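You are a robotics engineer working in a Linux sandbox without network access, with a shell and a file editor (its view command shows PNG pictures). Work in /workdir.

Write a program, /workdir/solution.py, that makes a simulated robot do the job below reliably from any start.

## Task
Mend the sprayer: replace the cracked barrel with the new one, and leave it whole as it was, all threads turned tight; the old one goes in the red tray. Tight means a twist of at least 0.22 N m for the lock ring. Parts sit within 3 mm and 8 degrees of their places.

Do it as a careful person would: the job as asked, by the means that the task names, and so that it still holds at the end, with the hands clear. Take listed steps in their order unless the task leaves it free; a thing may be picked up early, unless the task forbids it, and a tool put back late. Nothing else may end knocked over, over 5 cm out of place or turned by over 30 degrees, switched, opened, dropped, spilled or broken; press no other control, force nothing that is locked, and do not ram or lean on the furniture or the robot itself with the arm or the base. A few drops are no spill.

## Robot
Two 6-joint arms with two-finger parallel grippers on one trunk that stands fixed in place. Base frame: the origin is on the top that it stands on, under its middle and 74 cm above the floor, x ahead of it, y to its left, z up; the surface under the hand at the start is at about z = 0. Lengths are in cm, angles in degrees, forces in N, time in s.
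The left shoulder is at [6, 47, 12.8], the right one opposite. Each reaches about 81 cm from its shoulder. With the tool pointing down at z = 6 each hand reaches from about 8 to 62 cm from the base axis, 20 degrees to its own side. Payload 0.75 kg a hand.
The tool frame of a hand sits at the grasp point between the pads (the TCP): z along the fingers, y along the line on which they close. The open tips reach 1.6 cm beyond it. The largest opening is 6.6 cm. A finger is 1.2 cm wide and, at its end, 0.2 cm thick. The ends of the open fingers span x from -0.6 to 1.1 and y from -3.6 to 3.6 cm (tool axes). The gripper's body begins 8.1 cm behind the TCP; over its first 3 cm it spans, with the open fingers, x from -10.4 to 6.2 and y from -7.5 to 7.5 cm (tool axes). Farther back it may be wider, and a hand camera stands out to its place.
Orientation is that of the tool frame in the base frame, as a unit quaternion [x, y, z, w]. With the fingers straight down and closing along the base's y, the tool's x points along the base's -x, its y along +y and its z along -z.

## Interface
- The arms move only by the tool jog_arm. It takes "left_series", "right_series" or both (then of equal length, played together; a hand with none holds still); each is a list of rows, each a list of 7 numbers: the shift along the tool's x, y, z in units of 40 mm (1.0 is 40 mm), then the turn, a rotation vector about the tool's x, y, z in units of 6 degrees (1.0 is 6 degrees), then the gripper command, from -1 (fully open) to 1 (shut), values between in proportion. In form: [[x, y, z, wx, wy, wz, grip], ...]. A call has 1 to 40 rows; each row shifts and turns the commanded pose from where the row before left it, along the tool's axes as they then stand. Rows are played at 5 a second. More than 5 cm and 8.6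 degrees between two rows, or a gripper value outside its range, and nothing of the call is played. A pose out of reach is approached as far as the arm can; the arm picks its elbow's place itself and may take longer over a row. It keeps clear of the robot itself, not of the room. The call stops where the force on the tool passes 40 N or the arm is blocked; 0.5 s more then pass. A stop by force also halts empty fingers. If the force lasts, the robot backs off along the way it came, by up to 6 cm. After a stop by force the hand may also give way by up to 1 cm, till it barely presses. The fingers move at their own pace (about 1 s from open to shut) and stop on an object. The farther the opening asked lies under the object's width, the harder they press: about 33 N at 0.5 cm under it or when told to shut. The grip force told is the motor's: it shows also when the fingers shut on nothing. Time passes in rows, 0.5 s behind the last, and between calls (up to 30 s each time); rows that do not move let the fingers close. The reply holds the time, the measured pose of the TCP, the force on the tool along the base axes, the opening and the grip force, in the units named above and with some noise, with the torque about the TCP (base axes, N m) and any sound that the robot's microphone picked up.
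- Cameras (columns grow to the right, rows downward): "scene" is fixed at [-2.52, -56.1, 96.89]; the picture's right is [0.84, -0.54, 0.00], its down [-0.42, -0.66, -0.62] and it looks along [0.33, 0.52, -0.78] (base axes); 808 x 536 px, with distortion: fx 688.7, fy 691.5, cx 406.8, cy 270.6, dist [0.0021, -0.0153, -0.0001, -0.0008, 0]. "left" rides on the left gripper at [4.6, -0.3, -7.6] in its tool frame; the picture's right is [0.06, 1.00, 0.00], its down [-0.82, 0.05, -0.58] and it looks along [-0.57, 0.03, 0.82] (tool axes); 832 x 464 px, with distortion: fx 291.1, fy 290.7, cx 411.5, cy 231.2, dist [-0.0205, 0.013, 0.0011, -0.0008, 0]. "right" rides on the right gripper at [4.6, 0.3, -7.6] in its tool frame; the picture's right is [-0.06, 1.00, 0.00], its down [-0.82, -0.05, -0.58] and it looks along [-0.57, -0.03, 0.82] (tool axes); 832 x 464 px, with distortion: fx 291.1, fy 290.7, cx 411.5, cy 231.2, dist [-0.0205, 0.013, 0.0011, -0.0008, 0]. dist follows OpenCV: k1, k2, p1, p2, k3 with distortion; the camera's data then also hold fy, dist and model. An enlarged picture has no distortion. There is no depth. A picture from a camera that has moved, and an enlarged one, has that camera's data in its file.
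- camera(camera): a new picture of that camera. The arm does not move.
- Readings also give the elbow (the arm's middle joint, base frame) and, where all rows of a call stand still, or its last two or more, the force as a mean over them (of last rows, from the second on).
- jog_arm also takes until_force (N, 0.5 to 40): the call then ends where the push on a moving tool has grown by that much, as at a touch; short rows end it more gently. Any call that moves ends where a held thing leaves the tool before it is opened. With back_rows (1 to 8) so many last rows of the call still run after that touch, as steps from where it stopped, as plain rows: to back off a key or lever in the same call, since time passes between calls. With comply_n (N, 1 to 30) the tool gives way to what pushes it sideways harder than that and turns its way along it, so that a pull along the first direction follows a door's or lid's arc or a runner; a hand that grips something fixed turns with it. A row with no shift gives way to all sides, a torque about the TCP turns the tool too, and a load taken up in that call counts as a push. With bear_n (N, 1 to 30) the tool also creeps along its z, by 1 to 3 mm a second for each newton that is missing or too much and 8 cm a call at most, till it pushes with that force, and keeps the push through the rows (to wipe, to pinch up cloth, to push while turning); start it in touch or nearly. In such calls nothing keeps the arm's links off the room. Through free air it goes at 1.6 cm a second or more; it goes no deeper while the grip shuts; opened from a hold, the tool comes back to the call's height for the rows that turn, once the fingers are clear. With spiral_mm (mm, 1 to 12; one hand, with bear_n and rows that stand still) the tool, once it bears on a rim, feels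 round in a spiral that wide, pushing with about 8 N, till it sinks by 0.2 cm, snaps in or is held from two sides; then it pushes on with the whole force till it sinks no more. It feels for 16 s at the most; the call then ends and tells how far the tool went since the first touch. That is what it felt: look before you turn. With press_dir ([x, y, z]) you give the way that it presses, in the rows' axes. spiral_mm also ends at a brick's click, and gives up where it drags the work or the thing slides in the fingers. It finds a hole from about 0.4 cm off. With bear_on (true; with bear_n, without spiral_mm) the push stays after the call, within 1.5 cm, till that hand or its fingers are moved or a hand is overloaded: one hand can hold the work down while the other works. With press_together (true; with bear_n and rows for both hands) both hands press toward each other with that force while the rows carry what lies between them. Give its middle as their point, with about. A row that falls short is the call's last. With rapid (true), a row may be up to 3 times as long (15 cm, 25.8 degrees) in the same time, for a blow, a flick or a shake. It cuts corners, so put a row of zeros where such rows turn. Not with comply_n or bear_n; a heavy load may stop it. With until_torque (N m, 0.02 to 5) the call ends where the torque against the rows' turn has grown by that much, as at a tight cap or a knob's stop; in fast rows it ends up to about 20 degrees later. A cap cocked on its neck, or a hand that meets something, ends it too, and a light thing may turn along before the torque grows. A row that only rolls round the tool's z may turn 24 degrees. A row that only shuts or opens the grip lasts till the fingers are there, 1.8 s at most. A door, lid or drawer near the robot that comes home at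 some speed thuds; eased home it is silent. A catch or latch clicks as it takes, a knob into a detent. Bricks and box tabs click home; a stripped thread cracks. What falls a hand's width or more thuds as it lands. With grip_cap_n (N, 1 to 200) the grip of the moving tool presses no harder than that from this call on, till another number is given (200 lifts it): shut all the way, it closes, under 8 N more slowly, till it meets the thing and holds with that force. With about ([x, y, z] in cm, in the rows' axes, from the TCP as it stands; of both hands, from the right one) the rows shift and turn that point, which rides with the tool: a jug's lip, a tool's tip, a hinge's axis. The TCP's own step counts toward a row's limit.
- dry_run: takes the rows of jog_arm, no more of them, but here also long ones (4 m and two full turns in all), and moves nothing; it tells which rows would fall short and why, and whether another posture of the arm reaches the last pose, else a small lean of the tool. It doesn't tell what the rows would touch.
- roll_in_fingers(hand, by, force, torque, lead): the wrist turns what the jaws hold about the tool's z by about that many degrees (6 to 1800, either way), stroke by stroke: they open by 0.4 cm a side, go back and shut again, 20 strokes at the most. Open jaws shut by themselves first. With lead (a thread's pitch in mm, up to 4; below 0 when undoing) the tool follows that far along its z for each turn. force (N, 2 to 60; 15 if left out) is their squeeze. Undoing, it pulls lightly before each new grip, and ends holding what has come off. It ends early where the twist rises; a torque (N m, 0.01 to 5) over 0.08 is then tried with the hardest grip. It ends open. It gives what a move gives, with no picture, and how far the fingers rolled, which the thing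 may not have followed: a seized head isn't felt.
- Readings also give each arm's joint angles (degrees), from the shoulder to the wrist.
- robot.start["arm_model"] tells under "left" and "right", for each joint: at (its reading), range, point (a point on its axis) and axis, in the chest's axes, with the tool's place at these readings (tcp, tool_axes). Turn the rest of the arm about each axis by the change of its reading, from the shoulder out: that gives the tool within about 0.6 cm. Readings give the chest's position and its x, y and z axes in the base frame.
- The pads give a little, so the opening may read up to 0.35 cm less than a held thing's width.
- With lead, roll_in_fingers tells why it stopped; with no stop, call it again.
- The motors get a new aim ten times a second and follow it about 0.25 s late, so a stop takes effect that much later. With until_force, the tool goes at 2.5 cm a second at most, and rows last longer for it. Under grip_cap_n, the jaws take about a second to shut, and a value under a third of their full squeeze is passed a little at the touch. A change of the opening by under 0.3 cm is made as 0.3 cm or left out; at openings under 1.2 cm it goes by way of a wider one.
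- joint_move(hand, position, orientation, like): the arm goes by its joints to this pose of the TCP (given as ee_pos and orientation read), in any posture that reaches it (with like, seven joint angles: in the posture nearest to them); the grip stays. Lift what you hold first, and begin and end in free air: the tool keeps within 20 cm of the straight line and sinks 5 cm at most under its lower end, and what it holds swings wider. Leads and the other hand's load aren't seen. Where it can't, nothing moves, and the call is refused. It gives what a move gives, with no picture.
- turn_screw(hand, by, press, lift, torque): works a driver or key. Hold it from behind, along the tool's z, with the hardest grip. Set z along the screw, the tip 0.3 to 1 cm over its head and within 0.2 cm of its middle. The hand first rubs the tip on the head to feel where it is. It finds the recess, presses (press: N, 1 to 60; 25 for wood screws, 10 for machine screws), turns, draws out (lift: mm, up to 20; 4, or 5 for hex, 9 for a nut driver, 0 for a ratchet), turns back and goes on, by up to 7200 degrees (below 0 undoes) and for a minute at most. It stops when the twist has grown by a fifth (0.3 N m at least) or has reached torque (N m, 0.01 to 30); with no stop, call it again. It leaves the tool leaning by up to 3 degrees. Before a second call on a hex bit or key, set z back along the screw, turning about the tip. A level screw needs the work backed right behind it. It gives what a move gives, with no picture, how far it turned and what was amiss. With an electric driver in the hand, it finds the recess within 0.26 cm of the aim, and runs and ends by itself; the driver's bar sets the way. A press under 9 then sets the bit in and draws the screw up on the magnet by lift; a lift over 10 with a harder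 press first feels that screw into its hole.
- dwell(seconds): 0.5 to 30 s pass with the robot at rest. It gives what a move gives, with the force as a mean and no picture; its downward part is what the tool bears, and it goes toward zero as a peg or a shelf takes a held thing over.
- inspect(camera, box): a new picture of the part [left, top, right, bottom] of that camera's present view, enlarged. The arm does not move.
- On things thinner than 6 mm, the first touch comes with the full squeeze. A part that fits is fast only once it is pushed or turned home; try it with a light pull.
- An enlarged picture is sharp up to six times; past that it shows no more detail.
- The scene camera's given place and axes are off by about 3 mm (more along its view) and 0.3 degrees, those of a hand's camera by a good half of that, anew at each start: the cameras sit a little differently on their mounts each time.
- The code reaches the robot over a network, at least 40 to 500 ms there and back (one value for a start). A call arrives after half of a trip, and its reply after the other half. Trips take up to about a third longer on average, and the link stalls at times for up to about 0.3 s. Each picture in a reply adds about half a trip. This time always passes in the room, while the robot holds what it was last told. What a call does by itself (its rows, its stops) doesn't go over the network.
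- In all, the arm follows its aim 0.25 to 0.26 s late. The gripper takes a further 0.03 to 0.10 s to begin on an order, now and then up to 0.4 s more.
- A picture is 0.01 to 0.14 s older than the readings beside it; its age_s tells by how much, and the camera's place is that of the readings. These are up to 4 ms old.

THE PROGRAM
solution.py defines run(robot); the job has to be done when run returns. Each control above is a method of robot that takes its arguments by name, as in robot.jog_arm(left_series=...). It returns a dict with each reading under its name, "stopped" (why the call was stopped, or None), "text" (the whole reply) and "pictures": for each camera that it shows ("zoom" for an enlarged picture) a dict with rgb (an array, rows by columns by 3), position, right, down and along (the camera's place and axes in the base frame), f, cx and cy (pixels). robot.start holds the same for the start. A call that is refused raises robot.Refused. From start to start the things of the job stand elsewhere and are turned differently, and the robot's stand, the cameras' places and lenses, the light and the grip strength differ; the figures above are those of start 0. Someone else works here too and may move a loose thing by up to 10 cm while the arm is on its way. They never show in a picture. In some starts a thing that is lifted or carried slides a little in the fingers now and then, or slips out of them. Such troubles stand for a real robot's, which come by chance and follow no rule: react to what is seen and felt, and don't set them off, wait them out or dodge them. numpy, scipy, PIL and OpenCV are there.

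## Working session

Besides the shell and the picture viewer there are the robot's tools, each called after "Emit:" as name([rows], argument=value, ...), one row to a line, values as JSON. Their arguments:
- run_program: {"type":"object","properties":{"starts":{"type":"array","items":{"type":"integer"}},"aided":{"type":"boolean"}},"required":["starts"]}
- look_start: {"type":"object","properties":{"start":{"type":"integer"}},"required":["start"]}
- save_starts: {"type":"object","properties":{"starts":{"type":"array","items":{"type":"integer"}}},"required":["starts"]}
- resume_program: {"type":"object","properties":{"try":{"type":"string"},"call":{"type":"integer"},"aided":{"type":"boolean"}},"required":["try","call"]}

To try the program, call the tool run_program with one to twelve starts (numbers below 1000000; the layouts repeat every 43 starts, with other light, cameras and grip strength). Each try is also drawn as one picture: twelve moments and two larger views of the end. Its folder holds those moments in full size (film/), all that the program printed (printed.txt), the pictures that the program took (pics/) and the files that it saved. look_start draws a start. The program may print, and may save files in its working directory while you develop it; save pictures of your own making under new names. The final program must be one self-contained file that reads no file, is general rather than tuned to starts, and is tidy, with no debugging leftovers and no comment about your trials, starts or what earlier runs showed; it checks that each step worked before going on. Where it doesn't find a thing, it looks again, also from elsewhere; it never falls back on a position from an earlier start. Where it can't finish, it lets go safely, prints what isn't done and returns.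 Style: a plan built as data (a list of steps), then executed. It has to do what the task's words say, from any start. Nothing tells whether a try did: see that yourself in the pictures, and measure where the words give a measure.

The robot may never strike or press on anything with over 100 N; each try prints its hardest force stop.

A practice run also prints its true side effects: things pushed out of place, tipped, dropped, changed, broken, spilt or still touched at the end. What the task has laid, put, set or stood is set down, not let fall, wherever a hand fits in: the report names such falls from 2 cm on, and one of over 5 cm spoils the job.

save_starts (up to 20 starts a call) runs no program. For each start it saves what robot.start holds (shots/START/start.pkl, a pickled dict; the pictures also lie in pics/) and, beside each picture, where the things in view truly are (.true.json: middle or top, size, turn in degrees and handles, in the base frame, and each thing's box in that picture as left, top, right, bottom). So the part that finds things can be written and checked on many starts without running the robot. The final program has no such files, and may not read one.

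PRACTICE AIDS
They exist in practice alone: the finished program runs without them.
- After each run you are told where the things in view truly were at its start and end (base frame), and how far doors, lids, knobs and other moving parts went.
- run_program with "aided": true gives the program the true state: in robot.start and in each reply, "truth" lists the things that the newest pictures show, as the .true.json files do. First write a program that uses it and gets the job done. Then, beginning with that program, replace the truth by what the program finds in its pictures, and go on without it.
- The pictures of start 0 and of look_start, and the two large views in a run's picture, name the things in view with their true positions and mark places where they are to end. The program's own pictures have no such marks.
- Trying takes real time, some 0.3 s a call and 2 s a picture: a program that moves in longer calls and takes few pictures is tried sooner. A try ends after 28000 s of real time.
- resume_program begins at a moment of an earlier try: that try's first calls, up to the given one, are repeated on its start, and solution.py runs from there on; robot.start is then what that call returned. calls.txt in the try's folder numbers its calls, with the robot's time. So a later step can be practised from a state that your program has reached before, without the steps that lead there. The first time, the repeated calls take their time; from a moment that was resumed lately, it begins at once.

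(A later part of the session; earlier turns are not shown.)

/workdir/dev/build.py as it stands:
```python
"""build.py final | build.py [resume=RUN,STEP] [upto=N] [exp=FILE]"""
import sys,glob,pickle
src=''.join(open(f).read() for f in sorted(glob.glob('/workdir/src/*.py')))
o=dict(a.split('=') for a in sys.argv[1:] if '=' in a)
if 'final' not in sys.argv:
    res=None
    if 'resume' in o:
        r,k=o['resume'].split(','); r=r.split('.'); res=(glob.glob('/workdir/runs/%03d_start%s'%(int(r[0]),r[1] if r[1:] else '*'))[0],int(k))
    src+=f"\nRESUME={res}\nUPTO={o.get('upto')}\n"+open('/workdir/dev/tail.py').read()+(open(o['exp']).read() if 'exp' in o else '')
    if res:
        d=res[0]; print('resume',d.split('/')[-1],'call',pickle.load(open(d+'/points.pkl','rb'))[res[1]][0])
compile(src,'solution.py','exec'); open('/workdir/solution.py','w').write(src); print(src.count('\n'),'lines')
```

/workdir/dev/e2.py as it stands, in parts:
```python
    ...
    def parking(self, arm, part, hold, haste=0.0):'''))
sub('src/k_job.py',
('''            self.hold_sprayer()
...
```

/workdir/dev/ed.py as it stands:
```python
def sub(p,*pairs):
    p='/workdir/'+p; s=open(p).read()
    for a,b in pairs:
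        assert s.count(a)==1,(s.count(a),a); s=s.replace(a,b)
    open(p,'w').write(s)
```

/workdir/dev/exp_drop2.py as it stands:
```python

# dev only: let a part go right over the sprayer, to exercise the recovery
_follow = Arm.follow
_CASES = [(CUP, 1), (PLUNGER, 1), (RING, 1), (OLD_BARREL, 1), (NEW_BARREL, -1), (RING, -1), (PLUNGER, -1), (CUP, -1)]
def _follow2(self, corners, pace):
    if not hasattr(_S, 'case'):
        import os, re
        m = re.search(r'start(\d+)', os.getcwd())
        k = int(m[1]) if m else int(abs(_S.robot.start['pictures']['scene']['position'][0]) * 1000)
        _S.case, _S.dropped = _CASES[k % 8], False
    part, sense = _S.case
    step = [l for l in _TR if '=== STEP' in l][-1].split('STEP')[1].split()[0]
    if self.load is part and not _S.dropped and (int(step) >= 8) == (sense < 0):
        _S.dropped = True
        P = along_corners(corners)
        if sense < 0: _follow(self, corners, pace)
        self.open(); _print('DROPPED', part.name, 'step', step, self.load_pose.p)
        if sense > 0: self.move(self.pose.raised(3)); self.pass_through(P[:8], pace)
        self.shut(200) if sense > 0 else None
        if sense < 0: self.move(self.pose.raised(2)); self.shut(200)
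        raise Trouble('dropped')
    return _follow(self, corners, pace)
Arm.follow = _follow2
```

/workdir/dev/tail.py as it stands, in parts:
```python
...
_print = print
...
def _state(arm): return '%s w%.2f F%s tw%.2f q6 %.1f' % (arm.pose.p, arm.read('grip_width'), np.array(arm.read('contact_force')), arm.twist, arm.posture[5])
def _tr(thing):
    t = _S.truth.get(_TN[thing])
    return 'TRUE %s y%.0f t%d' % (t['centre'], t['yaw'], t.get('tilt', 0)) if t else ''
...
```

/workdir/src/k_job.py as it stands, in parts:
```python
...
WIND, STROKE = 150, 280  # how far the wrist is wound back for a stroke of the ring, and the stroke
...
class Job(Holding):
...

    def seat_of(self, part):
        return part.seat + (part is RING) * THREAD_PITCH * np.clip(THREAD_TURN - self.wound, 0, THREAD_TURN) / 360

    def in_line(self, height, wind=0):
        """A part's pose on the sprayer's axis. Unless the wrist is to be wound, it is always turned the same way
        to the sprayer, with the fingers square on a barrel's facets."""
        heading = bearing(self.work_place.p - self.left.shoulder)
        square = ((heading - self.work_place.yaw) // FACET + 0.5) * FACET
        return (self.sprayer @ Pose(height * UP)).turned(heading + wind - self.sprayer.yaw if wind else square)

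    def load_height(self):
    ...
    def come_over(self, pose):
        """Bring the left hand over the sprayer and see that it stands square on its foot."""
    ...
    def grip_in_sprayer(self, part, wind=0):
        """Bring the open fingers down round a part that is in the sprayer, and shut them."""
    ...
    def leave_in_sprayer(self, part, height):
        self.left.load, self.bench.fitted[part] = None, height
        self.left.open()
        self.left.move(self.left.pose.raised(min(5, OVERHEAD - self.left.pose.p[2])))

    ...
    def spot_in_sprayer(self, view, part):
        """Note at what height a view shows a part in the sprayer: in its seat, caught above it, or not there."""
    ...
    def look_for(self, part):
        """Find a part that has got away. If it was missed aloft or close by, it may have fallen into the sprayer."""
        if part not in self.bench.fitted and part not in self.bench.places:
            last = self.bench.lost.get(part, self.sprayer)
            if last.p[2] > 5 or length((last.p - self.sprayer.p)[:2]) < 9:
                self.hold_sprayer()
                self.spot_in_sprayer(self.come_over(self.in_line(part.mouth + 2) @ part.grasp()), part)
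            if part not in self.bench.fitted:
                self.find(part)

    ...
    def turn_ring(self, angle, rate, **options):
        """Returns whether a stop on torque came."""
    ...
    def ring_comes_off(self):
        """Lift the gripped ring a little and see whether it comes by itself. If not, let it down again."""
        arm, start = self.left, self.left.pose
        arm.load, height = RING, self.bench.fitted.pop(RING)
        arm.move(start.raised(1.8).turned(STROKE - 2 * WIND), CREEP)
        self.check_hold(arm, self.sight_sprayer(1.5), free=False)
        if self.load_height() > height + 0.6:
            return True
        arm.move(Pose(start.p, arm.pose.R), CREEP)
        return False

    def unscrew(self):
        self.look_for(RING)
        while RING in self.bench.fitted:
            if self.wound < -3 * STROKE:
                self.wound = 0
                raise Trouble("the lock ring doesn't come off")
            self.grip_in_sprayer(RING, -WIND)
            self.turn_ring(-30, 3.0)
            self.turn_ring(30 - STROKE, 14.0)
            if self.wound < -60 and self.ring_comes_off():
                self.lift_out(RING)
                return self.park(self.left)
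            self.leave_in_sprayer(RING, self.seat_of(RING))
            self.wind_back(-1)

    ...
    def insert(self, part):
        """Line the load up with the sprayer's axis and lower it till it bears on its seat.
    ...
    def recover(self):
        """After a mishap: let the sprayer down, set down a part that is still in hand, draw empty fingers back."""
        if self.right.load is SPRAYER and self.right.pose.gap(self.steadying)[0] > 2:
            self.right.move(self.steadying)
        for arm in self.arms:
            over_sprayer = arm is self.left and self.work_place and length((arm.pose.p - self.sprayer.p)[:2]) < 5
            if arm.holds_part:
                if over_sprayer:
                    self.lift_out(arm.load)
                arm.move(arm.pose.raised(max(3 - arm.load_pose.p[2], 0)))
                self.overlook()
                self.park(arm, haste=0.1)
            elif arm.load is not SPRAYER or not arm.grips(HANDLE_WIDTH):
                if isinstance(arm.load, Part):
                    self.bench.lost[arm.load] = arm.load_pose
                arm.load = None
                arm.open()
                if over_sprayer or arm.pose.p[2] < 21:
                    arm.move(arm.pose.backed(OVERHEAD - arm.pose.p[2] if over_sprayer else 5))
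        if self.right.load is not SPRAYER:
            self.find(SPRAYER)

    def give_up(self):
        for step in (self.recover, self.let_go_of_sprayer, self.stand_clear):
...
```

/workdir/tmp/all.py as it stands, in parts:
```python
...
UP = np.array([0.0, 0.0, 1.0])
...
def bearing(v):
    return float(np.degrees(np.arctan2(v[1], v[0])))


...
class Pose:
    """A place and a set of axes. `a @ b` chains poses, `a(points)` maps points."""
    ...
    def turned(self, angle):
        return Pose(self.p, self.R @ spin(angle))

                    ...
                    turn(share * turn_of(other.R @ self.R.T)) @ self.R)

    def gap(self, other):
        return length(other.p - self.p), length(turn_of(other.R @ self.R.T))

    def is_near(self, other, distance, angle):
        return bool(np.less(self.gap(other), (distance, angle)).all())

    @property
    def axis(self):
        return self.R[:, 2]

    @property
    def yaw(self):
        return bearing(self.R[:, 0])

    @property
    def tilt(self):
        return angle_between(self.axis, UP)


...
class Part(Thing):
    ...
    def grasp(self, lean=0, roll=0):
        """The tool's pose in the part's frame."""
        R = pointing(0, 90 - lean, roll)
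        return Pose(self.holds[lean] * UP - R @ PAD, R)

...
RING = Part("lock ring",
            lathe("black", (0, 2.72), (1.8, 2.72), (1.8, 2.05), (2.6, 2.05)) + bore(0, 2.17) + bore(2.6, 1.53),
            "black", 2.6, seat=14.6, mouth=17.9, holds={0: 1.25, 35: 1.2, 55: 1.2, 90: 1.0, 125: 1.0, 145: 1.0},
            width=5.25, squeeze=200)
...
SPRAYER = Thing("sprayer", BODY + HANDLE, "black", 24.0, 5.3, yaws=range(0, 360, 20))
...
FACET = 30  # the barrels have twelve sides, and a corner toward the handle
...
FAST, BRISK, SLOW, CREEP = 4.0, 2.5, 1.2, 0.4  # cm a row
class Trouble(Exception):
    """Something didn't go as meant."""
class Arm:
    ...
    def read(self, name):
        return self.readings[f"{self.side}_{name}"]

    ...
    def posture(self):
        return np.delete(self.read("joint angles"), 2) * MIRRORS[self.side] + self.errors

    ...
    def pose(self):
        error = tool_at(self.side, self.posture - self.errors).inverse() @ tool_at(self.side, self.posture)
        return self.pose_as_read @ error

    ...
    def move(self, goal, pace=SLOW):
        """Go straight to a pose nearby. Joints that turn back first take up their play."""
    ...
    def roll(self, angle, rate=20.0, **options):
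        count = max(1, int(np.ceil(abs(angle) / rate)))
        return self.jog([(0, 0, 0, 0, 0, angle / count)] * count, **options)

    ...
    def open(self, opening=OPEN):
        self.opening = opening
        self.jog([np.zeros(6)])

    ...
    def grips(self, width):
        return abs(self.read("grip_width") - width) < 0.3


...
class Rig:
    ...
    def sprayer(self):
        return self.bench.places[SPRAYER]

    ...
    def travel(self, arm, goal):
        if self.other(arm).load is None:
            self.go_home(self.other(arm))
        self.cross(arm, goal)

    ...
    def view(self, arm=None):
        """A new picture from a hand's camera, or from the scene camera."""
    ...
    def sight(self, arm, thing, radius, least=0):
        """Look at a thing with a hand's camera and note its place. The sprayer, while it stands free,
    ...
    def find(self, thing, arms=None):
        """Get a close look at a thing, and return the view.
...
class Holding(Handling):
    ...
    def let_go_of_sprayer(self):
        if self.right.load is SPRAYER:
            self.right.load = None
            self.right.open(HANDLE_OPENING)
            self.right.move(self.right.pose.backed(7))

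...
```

```bash
cd /workdir; cp -r src tmp/src_047; cat > tmp/e1.py <<'E'
import sys; sys.path.insert(0,'dev')
from ed import sub
sub('src/k_job.py',
('''                self.spot_in_sprayer(self.come_over(self.in_line(part.mouth + 2) @ part.grasp()), part)
''','''                self.travel(self.left, self.in_line(part.mouth + 3) @ part.grasp())
                self.spot_in_sprayer(self.sight(self.left, SPRAYER, 2.0) or self.view(self.left), part)
'''),
('''        """Lift the gripped ring a little and see whether it comes by itself. If not, let it down again."""
        arm, start = self.left, self.left.pose
        arm.load, height = RING, self.bench.fitted.pop(RING)
''','''        """If the gripped ring should be past its thread, lift it a little and see whether it comes by itself.
        If it doesn't, let it down again."""
        arm, start, hold = self.left, self.left.pose, self.left.hold
        if self.wound > -60:
            return False
        arm.load, height = RING, self.bench.fitted.pop(RING)
'''),
('''        arm.move(Pose(start.p, arm.pose.R), CREEP)
        return False
''','''        arm.load, arm.hold, self.bench.fitted[RING] = None, hold, height
        arm.move(Pose(start.p, arm.pose.R), CREEP)
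        return False

    def undoing_stroke(self):
        """Turn the ring back, slowly till it breaks loose: so long it drags the sprayer round in the right hand.
        Returns whether it has come off."""
        wound = self.wound
        for angle in (-45, -9, -9):
            self.turn_ring(angle, 3.0)
            if self.left.twist > -0.25:
                self.turn_ring(WIND - STROKE - self.left.posture[5], 14.0)
                return self.ring_comes_off()
        self.wound = wound
        raise Trouble("the lock ring doesn't break loose")
'''),
('''            self.turn_ring(-30, 3.0)
            self.turn_ring(30 - STROKE, 14.0)
            if self.wound < -60 and self.ring_comes_off():
''','''            if self.ring_comes_off() or self.undoing_stroke():
'''),
('''        if self.right.load is not SPRAYER:
            self.find(SPRAYER)

    def give_up''','''        self.find(SPRAYER)

    def give_up'''),
('''        """After a mishap: let the sprayer down, set down a part that is still in hand, draw empty fingers back."""
''','''        """After a mishap: let the sprayer down, set down a part that is still in hand, draw empty fingers back,
        and see where the sprayer now stands."""
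'''))
E
python3 tmp/e1.py; grep -n "def __bool__" -A3 src/d_vision.py; cd dev; python3 build.py resume=47.263,12 exp=exp_drop2.py; python3 build.py resume=47.258,6 exp=exp_drop2.py;  python3 build.py resume=47.266,6 exp=exp_drop2.py; python3 build.py resume=47.260,6 upto=7; python3 build.py resume=47.263,12 exp=exp_drop2.py
```

```text
163:    def __bool__(self):
164-        return bool(self.merit > 0.5 and self.share > 0.3)
165-
166-
resume 047_start263 call 263
2218 lines
resume 047_start258 call 86
2218 lines
resume 047_start266 call 86
2218 lines
resume 047_start260 call 90
2195 lines
resume 047_start263 call 263
2218 lines
```

Emit:
resume_program(try="047_start263", call=263, aided=true)

```text
start 263: the program ran to its end; ended at 595 s after 36 calls; force stops 0; side effects: none; picture: runs/049_start263/film.png
truly, at the start (base frame, cm): hand sprayer middle [31.3, 7.9, 7.9], turned -83.0 degrees; barrel middle [18.1, -6.4, 1.8], turned -87.0 degrees; dosing cup middle [31.3, 8.0, 18.5], turned -83.0 degrees; lock ring middle [31.3, 8.0, 15.9], turned -83.0 degrees; scrap top [32.6, 30.6, 0.4], turned -64.0 degrees; trap bucket middle [29.4, -40.0, 4.3], turned -90.0 degrees; lure basket middle [23.9, -57.5, 2.2], turned -90.0 degrees; red tray middle [32.6, 30.6, 1.2], turned -64.0 degrees; leaflet middle [56.5, -40.0, 13.3], turned -90.0 degrees; leaflet middle [54.6, 21.3, 13.3], turned -85.0 degrees; trap funnel middle [22.9, -25.0, 2.2], turned -90.0 degrees; trap roof middle [38.4, -25.0, 0.9], turned -90.0 degrees
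truly, at the end (base frame, cm): hand sprayer middle [31.7, 7.7, 7.9], turned -84.0 degrees; dosing cup middle [31.7, 7.8, 18.5], turned -78.0 degrees; lock ring middle [31.7, 7.8, 15.9], turned -110.0 degrees; cracked barrel middle [32.7, 30.5, 5.7], turned -47.0 degrees; scrap top [32.6, 30.6, 0.4], turned -64.0 degrees; trap bucket middle [29.4, -40.0, 4.3], turned -90.0 degrees; lure basket middle [23.9, -57.5, 2.2], turned -90.0 degrees; red tray middle [32.6, 30.6, 1.2], turned -64.0 degrees; leaflet middle [56.5, -40.0, 13.3], turned -90.0 degrees; trap funnel middle [22.9, -25.0, 2.2], turned -90.0 degrees; trap roof middle [38.4, -25.0, 0.9], turned -90.0 degrees; leaflet middle [54.6, 21.3, 13.3], turned -85.0 degrees
DROPPED dosing cup step 12 [27.56 13.37 22.48]
put on the dosing cup: dropped
```

```bash
cd /workdir; grep -A12 'recover' runs/049_start263/trace.txt | cut -c1-230 | head -30; cd dev; python3 build.py resume=47.258,6 upto=7 exp=exp_drop2.py
```

```text
276  544.7  recover
277  546.4   open L [] None [27.45 13.16 27.15] w6.60 F[-3.4  5.1 -2.2] tw0.02 q6 7.9
278  548.0   find sprayer
279  549.8    travel L <[21.13 23.15 27.  ] y122 t180.0> off [ 0.07 -0.21 -0.27] 0.4 q [-58. -14.  97.   0.  97.   0.]
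280  549.8     hunt sprayer q0.61 s0.98 <[27.48 12.89 -0.1 ] y-81 t0.1> 4.9s
280  549.8    locate sprayer m0.62 q0.62 s0.98 [27.5  12.79  7.8 ] y-80.6 t0.1 TRUE [27.4, 12.6, 7.9] y-81 t0
280  549.8  === STEP 12 put on the dosing cup real 1094 s
280  549.8  install dosing cup
280  549.8   look_for dosing cup
280  549.8    hold_sprayer
281  558.2    travel L <[27.53 12.81 25.5 ] y114 t179.9> off [-0.17  0.34  0.33] 0.6 q [-58.   8.  74.  -0.  98.   7.]
282  558.2     hunt sprayer q0.23 s0.74 <[ 45.81 -32.74  -0.33] y135 t0.1> 5.5s
282  558.2    locate sprayer m0.48 q0.48 s0.91 [27.61 12.8   7.78] y-81.0 t0.4 TRUE [27.4, 12.6, 7.9] y-81 t0
resume 047_start258 call 86
2218 lines
```

Emit:
resume_program(try="047_start258", call=86, aided=true)

```text
start 258: the program ran to its end; ended at 311 s after 67 calls; force stops 0; side effects: hs tank is still touched; picture: runs/050_start258/film.png
truly, at the start (base frame, cm): hand sprayer middle [31.4, 7.7, 7.9], turned -76.0 degrees; barrel middle [23.5, -10.9, 5.3], turned 38.0 degrees; dosing cup middle [31.4, 7.8, 18.5], turned -76.0 degrees; lock ring middle [31.4, 7.8, 15.9], turned -76.0 degrees; scrap top [37.3, 30.0, 0.4], turned -123.0 degrees; trap bucket middle [34.4, -40.0, 4.3], turned -90.0 degrees; lure basket middle [28.9, -57.5, 2.2], turned -90.0 degrees; red tray middle [37.3, 30.0, 1.2], turned -123.0 degrees; trap funnel middle [27.9, -25.0, 2.2], turned -90.0 degrees; leaflet middle [61.5, -40.0, 13.3], turned -90.0 degrees; trap roof middle [43.4, -25.0, 0.9], turned -90.0 degrees; leaflet middle [60.1, 5.3, 13.3], turned -91.0 degrees
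truly, at the end (base frame, cm): hand sprayer middle [27.8, 12.4, 7.9], turned -72.0 degrees; barrel middle [10.6, 10.5, 5.3], turned 129.0 degrees; pump plunger middle [31.9, 47.1, 4.5], turned -14.0 degrees; dosing cup middle [13.7, 22.7, 2.1], turned -74.0 degrees; lock ring middle [28.1, 58.8, 1.3], turned -49.0 degrees; cracked barrel middle [27.7, 12.5, 12.6], turned -64.0 degrees; scrap top [37.3, 30.0, 0.4], turned -123.0 degrees; red tray middle [37.3, 30.0, 1.2], turned -123.0 degrees; leaflet middle [60.1, 5.3, 13.3], turned -91.0 degrees; trap funnel middle [27.9, -25.0, 2.2], turned -90.0 degrees; trap roof middle [43.4, -25.0, 0.9], turned -90.0 degrees; trap bucket middle [34.4, -40.0, 4.3], turned -90.0 degrees
DROPPED lock ring step 6 [28.05 12.62 20.44]
unscrew the lock ring: dropped
```

```bash
cd /workdir; awk '/recover/{p=1} p' runs/050_start258/trace.txt | grep -v 'settle\|hold_sprayer\|look_for' | cut -c1-170 | head -40; grep 'roll L' runs/050_start258/trace.txt | cut -c1-150; cd dev; python3 build.py resume=47.260,6 upto=7
```

```text
128  260.3  recover
129  262.1   open L [] None [35.25 22.11 25.05] w6.55 F[ 5.8 -6.3  1.9] tw0.00 q6 -121.1
129  262.1   find sprayer
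130  267.1    travel L <[21.55 22.65 27.  ] y123 t180.0> off [0.04 0.19 0.41] 0.9 q [-57. -14.  96.   0.  97.  -0.]
131  267.1    locate sprayer m0.77 q0.77 s0.98 [27.88 12.44  7.78] y-72.8 t0.2 TRUE [27.9, 12.4, 7.9] y-72 t0
131  267.1  === STEP 6 unscrew the lock ring real 459 s
131  267.1  unscrew
132  270.1    travel L <[27.9  12.37 22.83] y122 t179.8> off [-0.42  0.48 -0.06] 0.8 q [-58.   9.  78.   0.  93.   0.]
133  270.1    locate sprayer m0.70 q0.70 s0.90 [27.99 12.56  7.8 ] y-73.0 t0.3 TRUE [27.9, 12.4, 7.9] y-72 t0
133  270.1    spot lock ring 15.2 q0.99 h15.21 t1; q0.99 h15.29 t1; q0.90 h15.52 t2; q0.48 h17.21 t4; TRUE [27.9, 12.6, 16.5] y74 t0
133  270.1   grip_in_sprayer lock ring -150
134  276.4    travel L <[27.93 12.64 21.8 ] y-27 t179.7> off [-0.08 -0.43  0.33] 1.0 q [-58.   9.  79.   0.  90. 149.]
135  276.4    locate sprayer m0.94 q0.94 s0.88 [28.12 12.41  7.8 ] y-72.7 t0.6 TRUE [27.9, 12.4, 7.9] y-72 t0
137  278.5    locate sprayer m0.94 q0.94 s0.87 [28.13 12.45  7.79] y-72.7 t0.6 TRUE [27.9, 12.4, 7.9] y-72 t0
140  283.9    shut L [200] None [27.88 12.54 17.14] w5.26 F[ 3.  -4.2 10.2] tw-0.01 q6 149.4
140  283.9   ring_comes_off
142  286.5    locate sprayer m0.81 q0.89 s0.50 [28.   12.43  7.8 ] y-72.2 t0.3 TRUE [27.8, 12.4, 7.9] y-72 t0
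142  286.5    hold q0.97 s0.77 /1 foot [ 0.09 -0.04  1.88] axis [  0.88  -0.1  -57.29] mid [28.   12.45 18.21] TRUE [27.9, 12.4, 18.2] y94 t0 h 17.01
142  286.5   lift_out lock ring
142  286.5    eases_to 18.00 0.10
144  290.5     bear L [4.00 1.68] 1.57 [27.83 12.52 20.78] w5.26 F[ 0.5 -1.2 -6.6] tw-0.02 q6 129.4
145  291.9   park L
146  299.6    travel L <[28.08 59.09  5.88] y-150 t179.1> off [ 0.13 -0.34  0.02] 2.3 q [ 30.  -9. 135.  -3.  55.   1.]
147  299.6    hold q0.96 s0.89 /1 foot [-0.04 -0.03  1.86] axis [  1.56  -0.41 -57.28] mid [28.24 58.7   5.34] TRUE [28.2, 58.7, 5.2] y-49 t2 h 4.21
147  299.6    set_down L <[28. 59.  0.] y30 t0.0>
150  306.8     bear L [3.00 3.50] 0.76 [28.11 58.81  2.01] w5.26 F[1.6 0.1 6.7] tw0.03 q6 -1.1
151  308.0     open L [6.60] None [28.08 58.8   1.96] w6.55 F[-0.5  0.1  3.8] tw0.03 q6 -1.1
153  310.3     locate lock ring m0.93 q0.94 s1.00 [28.1  58.75  1.38] y30.0 t1.0 TRUE [28.1, 58.8, 1.3] y-49 t0
153  310.3  PRINT done: unscrew the lock ring
153  310.3  END real 555 s cpu 5 s
 94  194.2   roll L [-45 3.00] False [28.23 12.7  16.51] w5.23 F[ 0.4 -1.7  8.4] tw-0.05 q6 105.6
 95  198.4   roll L [-235.61 14.00] False [27.89 12.3  16.68] w5.23 F[-3.   0.5  6. ] tw-0.04 q6 -130.0
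 98  205.5   roll L [280.49] False [28.39 12.71 21.56] w6.59 F[ 2.5 -3.7 -0.8] tw-0.04 q6 149.6
106  217.5   roll L [-45 3.00] False [28.05 12.55 16.74] w5.30 F[-2.3  3.3  4. ] tw-0.07 q6 105.5
107  221.7   roll L [-235.51 14.00] False [27.99 12.47 16.94] w5.30 F[-2.6  5.5  3.1] tw-0.09 q6 -130.1
110  228.8   roll L [280.29] False [28.13 12.74 21.4 ] w6.59 F[ 4.5 -7.1  0.5] tw-0.01 q6 149.6
118  241.0   roll L [-45 3.00] False [28.07 12.58 16.97] w5.38 F[ 4.3 -7.1 11.3] tw-0.09 q6 105.4
119  245.2   roll L [-235.41 14.00] False [27.99 12.52 17.09] w5.38 F[ 1.2 -4.6  7.3] tw-0.08 q6 -130.0
resume 047_start260 call 90
2195 lines
```

Emit:
resume_program(try="047_start260", call=90, aided=true)

```text
start 260: the program ran to its end; ended at 304 s after 74 calls; force stops 0; side effects: hs tank is still touched; picture: runs/051_start260/film.png
truly, at the start (base frame, cm): hand sprayer middle [43.6, -7.6, 7.9], turned -82.0 degrees; barrel middle [30.2, -14.0, 5.8], turned -79.0 degrees; dosing cup middle [43.5, -7.5, 18.5], turned -82.0 degrees; lock ring middle [43.5, -7.5, 15.9], turned -82.0 degrees; scrap top [23.0, 8.6, 0.4], turned 1.0 degrees; red tray middle [23.0, 8.6, 1.2], turned 1.0 degrees; trap funnel middle [27.9, -35.0, 2.2], turned -90.0 degrees; trap roof middle [43.4, -35.0, 0.9], turned -90.0 degrees; trap bucket middle [34.4, -50.0, 4.3], turned -90.0 degrees; leaflet middle [61.3, 2.0, 13.3], turned -90.0 degrees
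truly, at the end (base frame, cm): hand sprayer middle [33.1, 16.0, 8.0], turned -36.0 degrees; pump plunger middle [20.0, 22.9, 4.5], turned -105.0 degrees; dosing cup middle [46.0, 36.6, 2.1], turned -105.0 degrees; lock ring middle [44.1, 48.2, 1.3], turned 14.0 degrees; cracked barrel middle [33.0, 16.2, 12.7], turned -36.0 degrees; red tray middle [22.8, 8.5, 1.2], turned 3.0 degrees; leaflet middle [61.3, 2.0, 13.3], turned -90.0 degrees
unscrew the lock ring: the left arm was stopped: stopped in row 4 (left hand): the held thing left the tool; the commanded pose is now the measured one
unscrew the lock ring: the left arm was stopped: stopped in row 4 (left hand): the held thing left the tool; the commanded pose is now the measured one
```

```bash
cd /workdir; cat runs/051_start260/trace.txt | grep -v 'settle\|hold_sprayer\|look_for\|travel' | cut -c1-170 | head -70
```

```text
 90  166.6  === STEP 6 unscrew the lock ring real 0 s
 90  166.6  unscrew
 90  166.6   grip_in_sprayer lock ring -150
 92  171.1    locate sprayer m0.93 q0.93 s0.92 [38.92 20.53  7.82] y-77.5 t0.8 TRUE [38.8, 20.1, 7.9] y-77 t0
 94  172.7    locate sprayer m0.91 q0.91 s0.86 [38.94 20.52  7.84] y-77.5 t0.8 TRUE [38.8, 20.1, 7.9] y-77 t0
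 97  177.1    shut L [200] None [38.76 20.63 16.5 ] w5.30 F[-0.9  0.5  4.1] tw-0.06 q6 149.7
 97  177.1   ring_comes_off
 98  181.2   roll L [-45 3.00] False [38.46 20.19 16.46] w5.02 F[-1.  -1.5  3.4] tw-0.40 q6 107.4
 99  182.9   roll L [-9 3.00] False [39.   21.05 16.33] w3.52 F[0.4 0.3 3.9] tw-0.03 q6 95.8
100  184.1      NOTE jog_arm ['stopped in row 4 (left hand): the held thing left the tool; the commanded pose is now the measured one']
100  184.1    TROUBLE the left arm was stopped: stopped in row 4 (left hand): the held thing left the tool; the commanded pose is now the measured one
100  184.1  PRINT unscrew the lock ring: the left arm was stopped: stopped in row 4 (left hand): the held thing left the tool; the commanded pose is now the measured one
100  184.1  recover
101  185.6   open L [] None [39.23 21.57 16.57] w6.56 F[ 2.6 -1.1  2.7] tw0.03 q6 73.4
102  188.8   find sprayer
104  191.8    locate sprayer m0.84 q0.86 s1.00 [37.68 18.32  7.96] y-61.2 t1.7 TRUE [37.8, 18.1, 8.0] y-61 t2
104  191.8  === STEP 6 unscrew the lock ring real 57 s
104  191.8  unscrew
104  191.8   grip_in_sprayer lock ring -150
106  197.3    locate sprayer m0.88 q0.88 s0.86 [37.94 18.58  7.89] y-61.2 t0.8 TRUE [37.8, 18.2, 8.0] y-61 t1
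108  199.0    locate sprayer m0.90 q0.90 s0.84 [37.92 18.58  7.92] y-61.2 t0.7 TRUE [37.8, 18.2, 8.0] y-61 t1
111  203.1    shut L [200] None [37.92 18.55 16.84] w5.30 F[ 1.8 -2.7  5.2] tw-0.00 q6 147.1
111  203.1   ring_comes_off
112  207.2   roll L [-45 3.00] False [37.71 18.31 16.75] w4.71 F[ 2.5 -4.2  7.4] tw0.01 q6 101.8
113  208.9      NOTE jog_arm ['stopped in row 4 (left hand): the held thing left the tool; the commanded pose is now the measured one']
113  208.9    TROUBLE the left arm was stopped: stopped in row 4 (left hand): the held thing left the tool; the commanded pose is now the measured one
113  208.9  PRINT unscrew the lock ring: the left arm was stopped: stopped in row 4 (left hand): the held thing left the tool; the commanded pose is now the measured one
113  208.9  recover
115  212.1   open L [] None [38.35 19.4  16.86] w6.60 F[-1.8  3.9 -1. ] tw-0.01 q6 61.8
116  215.2   find sprayer
118  217.8    locate sprayer m0.82 q0.86 s0.89 [33.05 16.99  7.82] y-39.9 t0.3 TRUE [33.2, 16.8, 7.9] y-40 t0
118  217.8  === STEP 6 unscrew the lock ring real 117 s
118  217.8  unscrew
118  217.8   grip_in_sprayer lock ring -150
120  223.6    locate sprayer m0.87 q0.87 s0.87 [33.45 17.04  7.8 ] y-40.0 t0.7 TRUE [33.3, 16.7, 7.9] y-40 t0
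122  225.1    locate sprayer m0.89 q0.89 s0.89 [33.46 17.05  7.8 ] y-39.9 t0.7 TRUE [33.3, 16.7, 7.9] y-40 t0
125  229.5    shut L [200] None [33.23 17.11 16.45] w5.39 F[ 0.1 -0.4  6.2] tw-0.01 q6 140.8
125  229.5   ring_comes_off
126  233.1   roll L [-45 3.00] False [32.58 16.37 16.46] w5.21 F[ 0.2 -4.3  6.5] tw-0.09 q6 96.2
127  237.1   roll L [-226.22 14.00] False [32.96 16.91 16.62] w5.21 F[-0.6 -2.4  7.8] tw-0.12 q6 -129.7
127  237.1   ring_comes_off
128  238.0   open L [] None [33.12 17.05 16.53] w6.60 F[ 0.7 -1.6  5.4] tw-0.01 q6 -130.1
130  243.7   roll L [280.18] False [33.28 17.03 21.66] w6.60 F[ 4.7 -5.4 -0.1] tw-0.01 q6 149.8
130  243.7   grip_in_sprayer lock ring -150
132  244.8    locate sprayer m0.87 q0.88 s0.89 [33.15 16.46  7.85] y-36.2 t1.1 TRUE [33.0, 16.1, 7.9] y-36 t1
134  246.4    locate sprayer m0.87 q0.88 s0.88 [33.16 16.41  7.84] y-36.2 t1.1 TRUE [33.0, 16.1, 7.9] y-36 t1
137  251.1    shut L [200] None [32.93 16.62 16.75] w5.21 F[ 0.9 -2.3  6.8] tw0.00 q6 140.9
137  251.1   ring_comes_off
138  254.8   roll L [-45 3.00] False [32.91 16.57 16.79] w5.21 F[ 1.4 -3.4  7. ] tw-0.05 q6 96.5
139  258.7   roll L [-226.52 14.00] False [32.98 16.59 16.94] w5.21 F[ 2.8 -2.7  6.9] tw-0.01 q6 -130.2
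139  258.7   ring_comes_off
140  260.5   open L [] None [32.98 16.59 16.95] w6.60 F[ 0.9 -0.6  1.2] tw0.03 q6 -130.2
142  266.0   roll L [280.68] False [33.04 16.65 21.54] w6.60 F[-0.9  1.5 -2.3] tw0.00 q6 149.4
142  266.0   grip_in_sprayer lock ring -150
144  267.2    locate sprayer m0.86 q0.86 s0.88 [33.22 16.37  7.87] y-36.3 t1.2 TRUE [33.1, 16.0, 7.9] y-36 t1
146  268.8    locate sprayer m0.88 q0.88 s0.88 [33.21 16.41  7.79] y-36.3 t1.1 TRUE [33.1, 16.0, 7.9] y-36 t1
149  273.4    shut L [200] None [32.9  16.64 17.14] w5.21 F[ 0.5 -0.9  3.8] tw0.03 q6 139.8
149  273.4   ring_comes_off
150  277.1   roll L [-45 3.00] False [32.85 16.56 17.18] w5.21 F[ 0.6 -1.   6.1] tw-0.15 q6 95.4
151  281.1   roll L [-225.42 14.00] False [33.04 16.62 17.31] w5.21 F[-0.5  0.4  5.7] tw-0.07 q6 -129.9
151  281.1   ring_comes_off
153  283.4    locate sprayer m0.79 q0.93 s0.45 [33.25 16.3   7.93] y-36.4 t2.0 TRUE [33.1, 16.0, 8.0] y-36 t1
153  283.4    hold q0.97 s0.76 /1 foot [ 0.12 -0.08  1.96] axis [  0.05   0.15 -57.3 ] mid [32.99 16.78 17.75] TRUE [32.8, 16.4, 17.7] y56 t1 h 16.43
153  283.4   lift_out lock ring
153  283.4    eases_to 18.00 0.10
155  287.3     bear L [4.00 2.05] 2.08 [32.86 16.95 20.84] w5.21 F[ 1.2 -0.9 -5.9] tw-0.01 q6 -150.4
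156  288.4   park L
158  293.5    hold q0.94 s0.90 /1 foot [ 0.16 -0.01  1.91] axis [  1.05   1.01 -57.28] mid [44.15 48.87  6.32] TRUE [44.3, 48.4, 6.2] y15 t1 h 5.83
158  293.5    set_down L <[44. 49.  0.] y60 t0.0>
161  299.9     bear L [3.00 3.50] 0.65 [44.09 48.91  2.02] w5.21 F[-1.8  0.8  7.8] tw0.01 q6 -56.3
```

View /workdir/runs/051_start260/film.png

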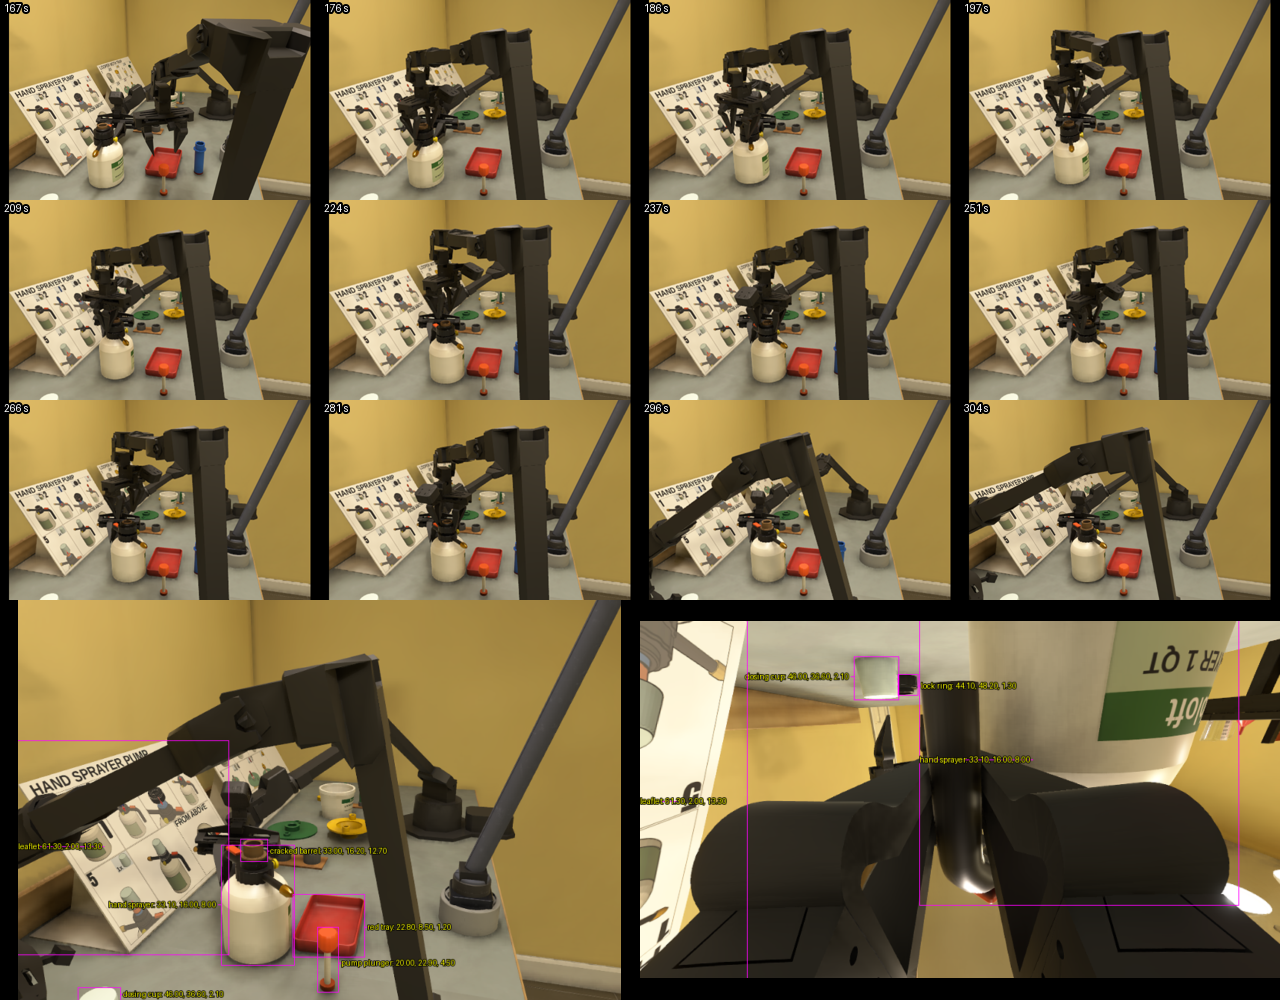

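```bash
cd /workdir; cat > tmp/e2.py <<'E'
import sys; sys.path.insert(0,'dev')
from ed import sub
s=open('src/k_job.py').read()
a=s.index('    def undoing_stroke'); b=s.index('    def unscrew')
s=s[:a]+'''    def loosen(self):
        """Break the ring loose. Till it gives, it drags the sprayer round in the right hand. That pull would draw it
        out of the fingers unless they close across the handle's line."""
        arm, across = self.left, self.sprayer.yaw + FACET / 2 - self.heading
        self.grip_in_sprayer(RING, (across + 110) % 180 - 110)
        for count in range(10):
            arm.roll(-6, 3.0)
            if not arm.grips(RING.width):
                raise Trouble("the fingers slip off the lock ring")
            if count > 4 and arm.twist > -0.25:
                break
        self.leave_in_sprayer(RING, self.seat_of(RING))

    def undoing_stroke(self):
        """Returns whether the ring has come off."""
        self.turn_ring(WIND - STROKE - self.left.posture[5], 14.0)
        return self.ring_comes_off()

'''+s[b:]
open('src/k_job.py','w').write(s)
sub('src/k_job.py',
('''        self.look_for(RING)
        while RING in self.bench.fitted:
''','''        self.look_for(RING)
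        if RING in self.bench.fitted and self.wound > 0:
            self.loosen()
        while RING in self.bench.fitted:
'''),
('''        heading = bearing(self.work_place.p - self.left.shoulder)
        square = ((heading - self.work_place.yaw) // FACET + 0.5) * FACET
        return (self.sprayer @ Pose(height * UP)).turned(heading + wind - self.sprayer.yaw if wind else square)
''','''        square = ((self.heading - self.work_place.yaw) // FACET + 0.5) * FACET
        return (self.sprayer @ Pose(height * UP)).turned(self.heading + wind - self.sprayer.yaw if wind else square)
'''),
('''    def seat_of(self, part):
''','''    @property
    def heading(self):
        return bearing(self.work_place.p - self.left.shoulder)

    def seat_of(self, part):
'''),
('''        self.find(SPRAYER)

    def give_up''','''        self.find(SPRAYER)
        if self.work_place and not self.sprayer.is_near(self.work_place, 4.0, 25):
            self.let_go_of_sprayer()

    def give_up'''),
('''        and see where the sprayer now stands."""''','''        and see where the sprayer now stands. Away from the work place, it is to be taken anew."""'''))
E
python3 tmp/e2.py; cd dev; cat > exp_break.py <<'E'

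def experiment(job):
    job.loosen()
    job.view(job.left); _print(_tr(RING), _tr(SPRAYER))
    for delta in (-15, 75, -15):
        across = job.sprayer.yaw + delta - job.heading
        job.grip_in_sprayer(RING, (across + 70) % 180 - 70)
        _print('delta', delta)
        for k in range(14):
            job.left.roll(6, 3.0)
            _print(k, _state(job.left))
            if not job.left.grips(5.25): break
        job.leave_in_sprayer(RING, job.seat_of(RING))
        job.view(job.left); _print(_tr(RING), _tr(SPRAYER))
E
python3 build.py resume=47.260,6 upto=6 exp=exp_break.py
```

```text
resume 047_start260 call 90
2222 lines
```

Emit:
resume_program(try="047_start260", call=90, aided=true)

```text
start 260: the program ran to its end; ended at 235 s after 57 calls; force stops 0; side effects: hs tank is still touched; hs ring is still touched; picture: runs/052_start260/film.png
truly, at the start (base frame, cm): hand sprayer middle [43.6, -7.6, 7.9], turned -82.0 degrees; barrel middle [30.2, -14.0, 5.8], turned -79.0 degrees; dosing cup middle [43.5, -7.5, 18.5], turned -82.0 degrees; lock ring middle [43.5, -7.5, 15.9], turned -82.0 degrees; scrap top [23.0, 8.6, 0.4], turned 1.0 degrees; red tray middle [23.0, 8.6, 1.2], turned 1.0 degrees; trap funnel middle [27.9, -35.0, 2.2], turned -90.0 degrees; trap roof middle [43.4, -35.0, 0.9], turned -90.0 degrees; trap bucket middle [34.4, -50.0, 4.3], turned -90.0 degrees; leaflet middle [61.3, 2.0, 13.3], turned -90.0 degrees
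truly, at the end (base frame, cm): hand sprayer middle [44.4, 18.4, 8.0], turned -122.0 degrees; pump plunger middle [20.0, 22.9, 4.5], turned -105.0 degrees; dosing cup middle [46.0, 36.6, 2.1], turned -105.0 degrees; lock ring middle [44.5, 18.4, 15.9], turned -123.0 degrees; cracked barrel middle [44.4, 18.5, 12.7], turned -123.0 degrees; red tray middle [23.0, 8.6, 1.2], turned 1.0 degrees; leaflet middle [61.3, 2.0, 13.3], turned -90.0 degrees
TRUE [37.8, 19.4, 15.9] y-48 t0 TRUE [37.9, 19.3, 7.9] y-68 t0
delta -15
0 [37.87 19.78 16.56] w5.21 F[ 3.3 -2.9  6.7] tw0.04 q6 57.3
1 [37.87 19.78 16.55] w5.21 F[ 3.8 -4.5  8. ] tw0.06 q6 63.5
2 [37.92 19.85 16.55] w5.21 F[ 6.4 -4.3  9.6] tw0.25 q6 68.6
3 [38.16 20.13 16.56] w5.21 F[ 3.1 -1.4  6.3] tw0.36 q6 73.7
4 [38.42 20.46 16.55] w5.21 F[5.8 0.2 4.5] tw0.48 q6 79.3
5 [38.64 20.65 16.55] w5.21 F[ 8.2 -3.5  9.7] tw0.62 q6 84.1
6 [38.82 20.85 16.53] w5.24 F[ 8.6 -2.4  6.9] tw0.71 q6 89.7
7 [39.   21.   16.53] w5.24 F[ 7.2 -0.1  6.5] tw0.83 q6 94.9
8 [39.11 21.15 16.56] w5.24 F[ 2.7  4.  -0.3] tw0.90 q6 100.7
9 [39.25 21.26 16.57] w5.26 F[2.1 3.9 0.7] tw0.94 q6 106.3
10 [39.33 21.28 16.56] w5.30 F[ 8.7 -1.   3.8] tw0.97 q6 112.3
11 [39.48 21.39 16.56] w5.37 F[ 8.5 -0.2  4.4] tw0.98 q6 118.3
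12 [39.62 21.44 16.65] w5.28 F[13.4 -2.6  6.9] tw0.53 q6 127.2
13 [39.63 21.46 16.7 ] w5.21 F[13.6 -2.6  5.5] tw0.73 q6 131.3
TRUE [42.4, 19.5, 15.9] y-102 t0 TRUE [42.3, 19.4, 7.9] y-102 t0
delta 75
0 [42.5  20.06 16.64] w5.24 F[ 4.9 -4.5  8.3] tw0.40 q6 -39.5
1 [42.64 20.1  16.62] w5.24 F[ 5.8 -3.9  8.1] tw0.49 q6 -34.3
2 [42.67 20.13 16.6 ] w5.24 F[ 4.6 -4.2  8.1] tw0.61 q6 -29.0
3 [42.7  20.11 16.58] w5.24 F[ 0.5 -2.9  3. ] tw0.72 q6 -23.7
4 [42.64 20.09 16.58] w5.26 F[ 1.3 -2.5  3.6] tw0.75 q6 -17.6
5 [42.62 20.08 16.57] w5.28 F[ 4.  -3.3  6.6] tw0.62 q6 -10.9
6 [42.65 20.19 16.57] w5.13 F[0.6 0.3 4.1] tw0.26 q6 -2.8
7 [42.67 20.3  16.59] w5.06 F[ 5.4 -2.9  6.1] tw0.38 q6 2.3
8 [42.74 20.41 16.55] w4.95 F[ 4.  -1.6  4.2] tw0.34 q6 8.5
Traceback (most recent call last):
  File "solution.py", line 2204, in run
    if 'experiment' in _G: experiment(job)
                           ~~~~~~~~~~^^^^^
  File "solution.py", line 2218, in experiment
    job.left.roll(6, 3.0)
    ~~~~~~~~~~~~~^^^^^^^^
  File "solution.py", line 2132, in g
    try: r = f(self, *a, **k)
             ~^^^^^^^^^^^^^^^
  File "solution.py", line 1039, in roll
    return self.jog([(0, 0, 0, 0, 0, angle / count)] * count, **options)
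           ~~~~~~~~^^^^^^^^^^^^^^^^^^^^^^^^^^^^^^^^^^^^^^^^^^^^^^^^^^^^^
  File "solution.py", line 994, in jog
    raise Trouble(f"the {self.side} arm was stopped: {stopped}")
<run_path>.Trouble: the left arm was stopped: stopped in row 2 (left hand): the held thing left the tool; the commanded pose is now the measured one
```

```bash
cd /workdir; head -24 runs/052_start260/trace.txt | cut -c1-170; cd dev; python3 build.py; awk 'length>120' ../src/*.py
```

```text
 90  166.6  grip_in_sprayer lock ring -24.89
 90  166.6   hold_sprayer
 91  169.0   travel L <[38.86 20.69 21.8 ] y116 t179.8> off [-0.21  0.26  0.61] 0.9 q [-38.  11.  76.  -1.  92.  26.]
 92  169.0   locate sprayer m0.86 q0.86 s0.90 [38.8  20.41  7.84] y-77.8 t0.1 TRUE [38.8, 20.1, 7.9] y-77 t0
 94  170.6   locate sprayer m0.86 q0.86 s0.90 [38.78 20.43  7.84] y-77.8 t0.1 TRUE [38.8, 20.1, 7.9] y-77 t0
 96  173.4   settle L 1 calls off [0.03 0.02 0.01] 0.3
 97  174.8   shut L [200] None [38.84 20.58 16.54] w5.24 F[-5.2  3.8  2. ] tw0.01 q6 24.9
 98  175.7  roll L [-6 3.00] False [38.69 20.39 16.55] w5.24 F[-0.6  0.5  5.5] tw-0.48 q6 22.2
 99  176.7  roll L [-6 3.00] False [38.42 20.   16.51] w5.24 F[-1.5 -1.3  3.7] tw-0.63 q6 16.9
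100  177.6  roll L [-6 3.00] False [38.09 19.6  16.52] w5.24 F[-0.1 -4.3  6.6] tw-0.72 q6 11.3
101  178.6  roll L [-6 3.00] False [37.86 19.36 16.51] w5.24 F[-3.6 -2.8  5. ] tw-0.78 q6 5.9
102  179.7  roll L [-6 3.00] False [37.85 19.36 16.52] w5.24 F[-4.  -2.7  6.5] tw-0.09 q6 -4.2
103  180.7  roll L [-6 3.00] False [37.96 19.49 16.53] w5.24 F[ 0.9 -6.5  8. ] tw-0.06 q6 -10.5
104  181.7  open L [] None [38.41 20.07 16.47] w6.60 F[ 0.7 -3.3  4.7] tw0.00 q6 -10.8
106  183.7  grip_in_sprayer lock ring -53.75
106  183.7   hold_sprayer
107  186.6   travel L <[38.77 20.56 21.8 ] y87 t179.9> off [0.15 0.14 0.08] 0.5 q [-39.  12.  76.   0.  92.  54.]
108  186.6   locate sprayer m0.94 q0.95 s0.92 [37.93 19.69  7.83] y-68.7 t0.4 TRUE [37.9, 19.3, 7.9] y-68 t0
110  188.2   locate sprayer m0.89 q0.89 s0.90 [37.9  19.69  7.82] y-68.4 t0.4 TRUE [37.9, 19.3, 7.9] y-68 t0
112  191.3   settle L 1 calls off [-0.   -0.03  0.11] 0.2
113  192.6   shut L [200] None [37.86 19.78 16.56] w5.21 F[ 0.7 -1.8  5. ] tw-0.01 q6 52.1
114  193.6  roll L [6 3.00] False [37.87 19.78 16.56] w5.21 F[ 3.3 -2.9  6.7] tw0.04 q6 57.3
115  194.5  roll L [6 3.00] False [37.87 19.78 16.55] w5.21 F[ 3.8 -4.5  8. ] tw0.06 q6 63.5
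116  195.5  roll L [6 3.00] False [37.92 19.85 16.55] w5.21 F[ 6.4 -4.3  9.6] tw0.25 q6 68.6
2208 lines
```

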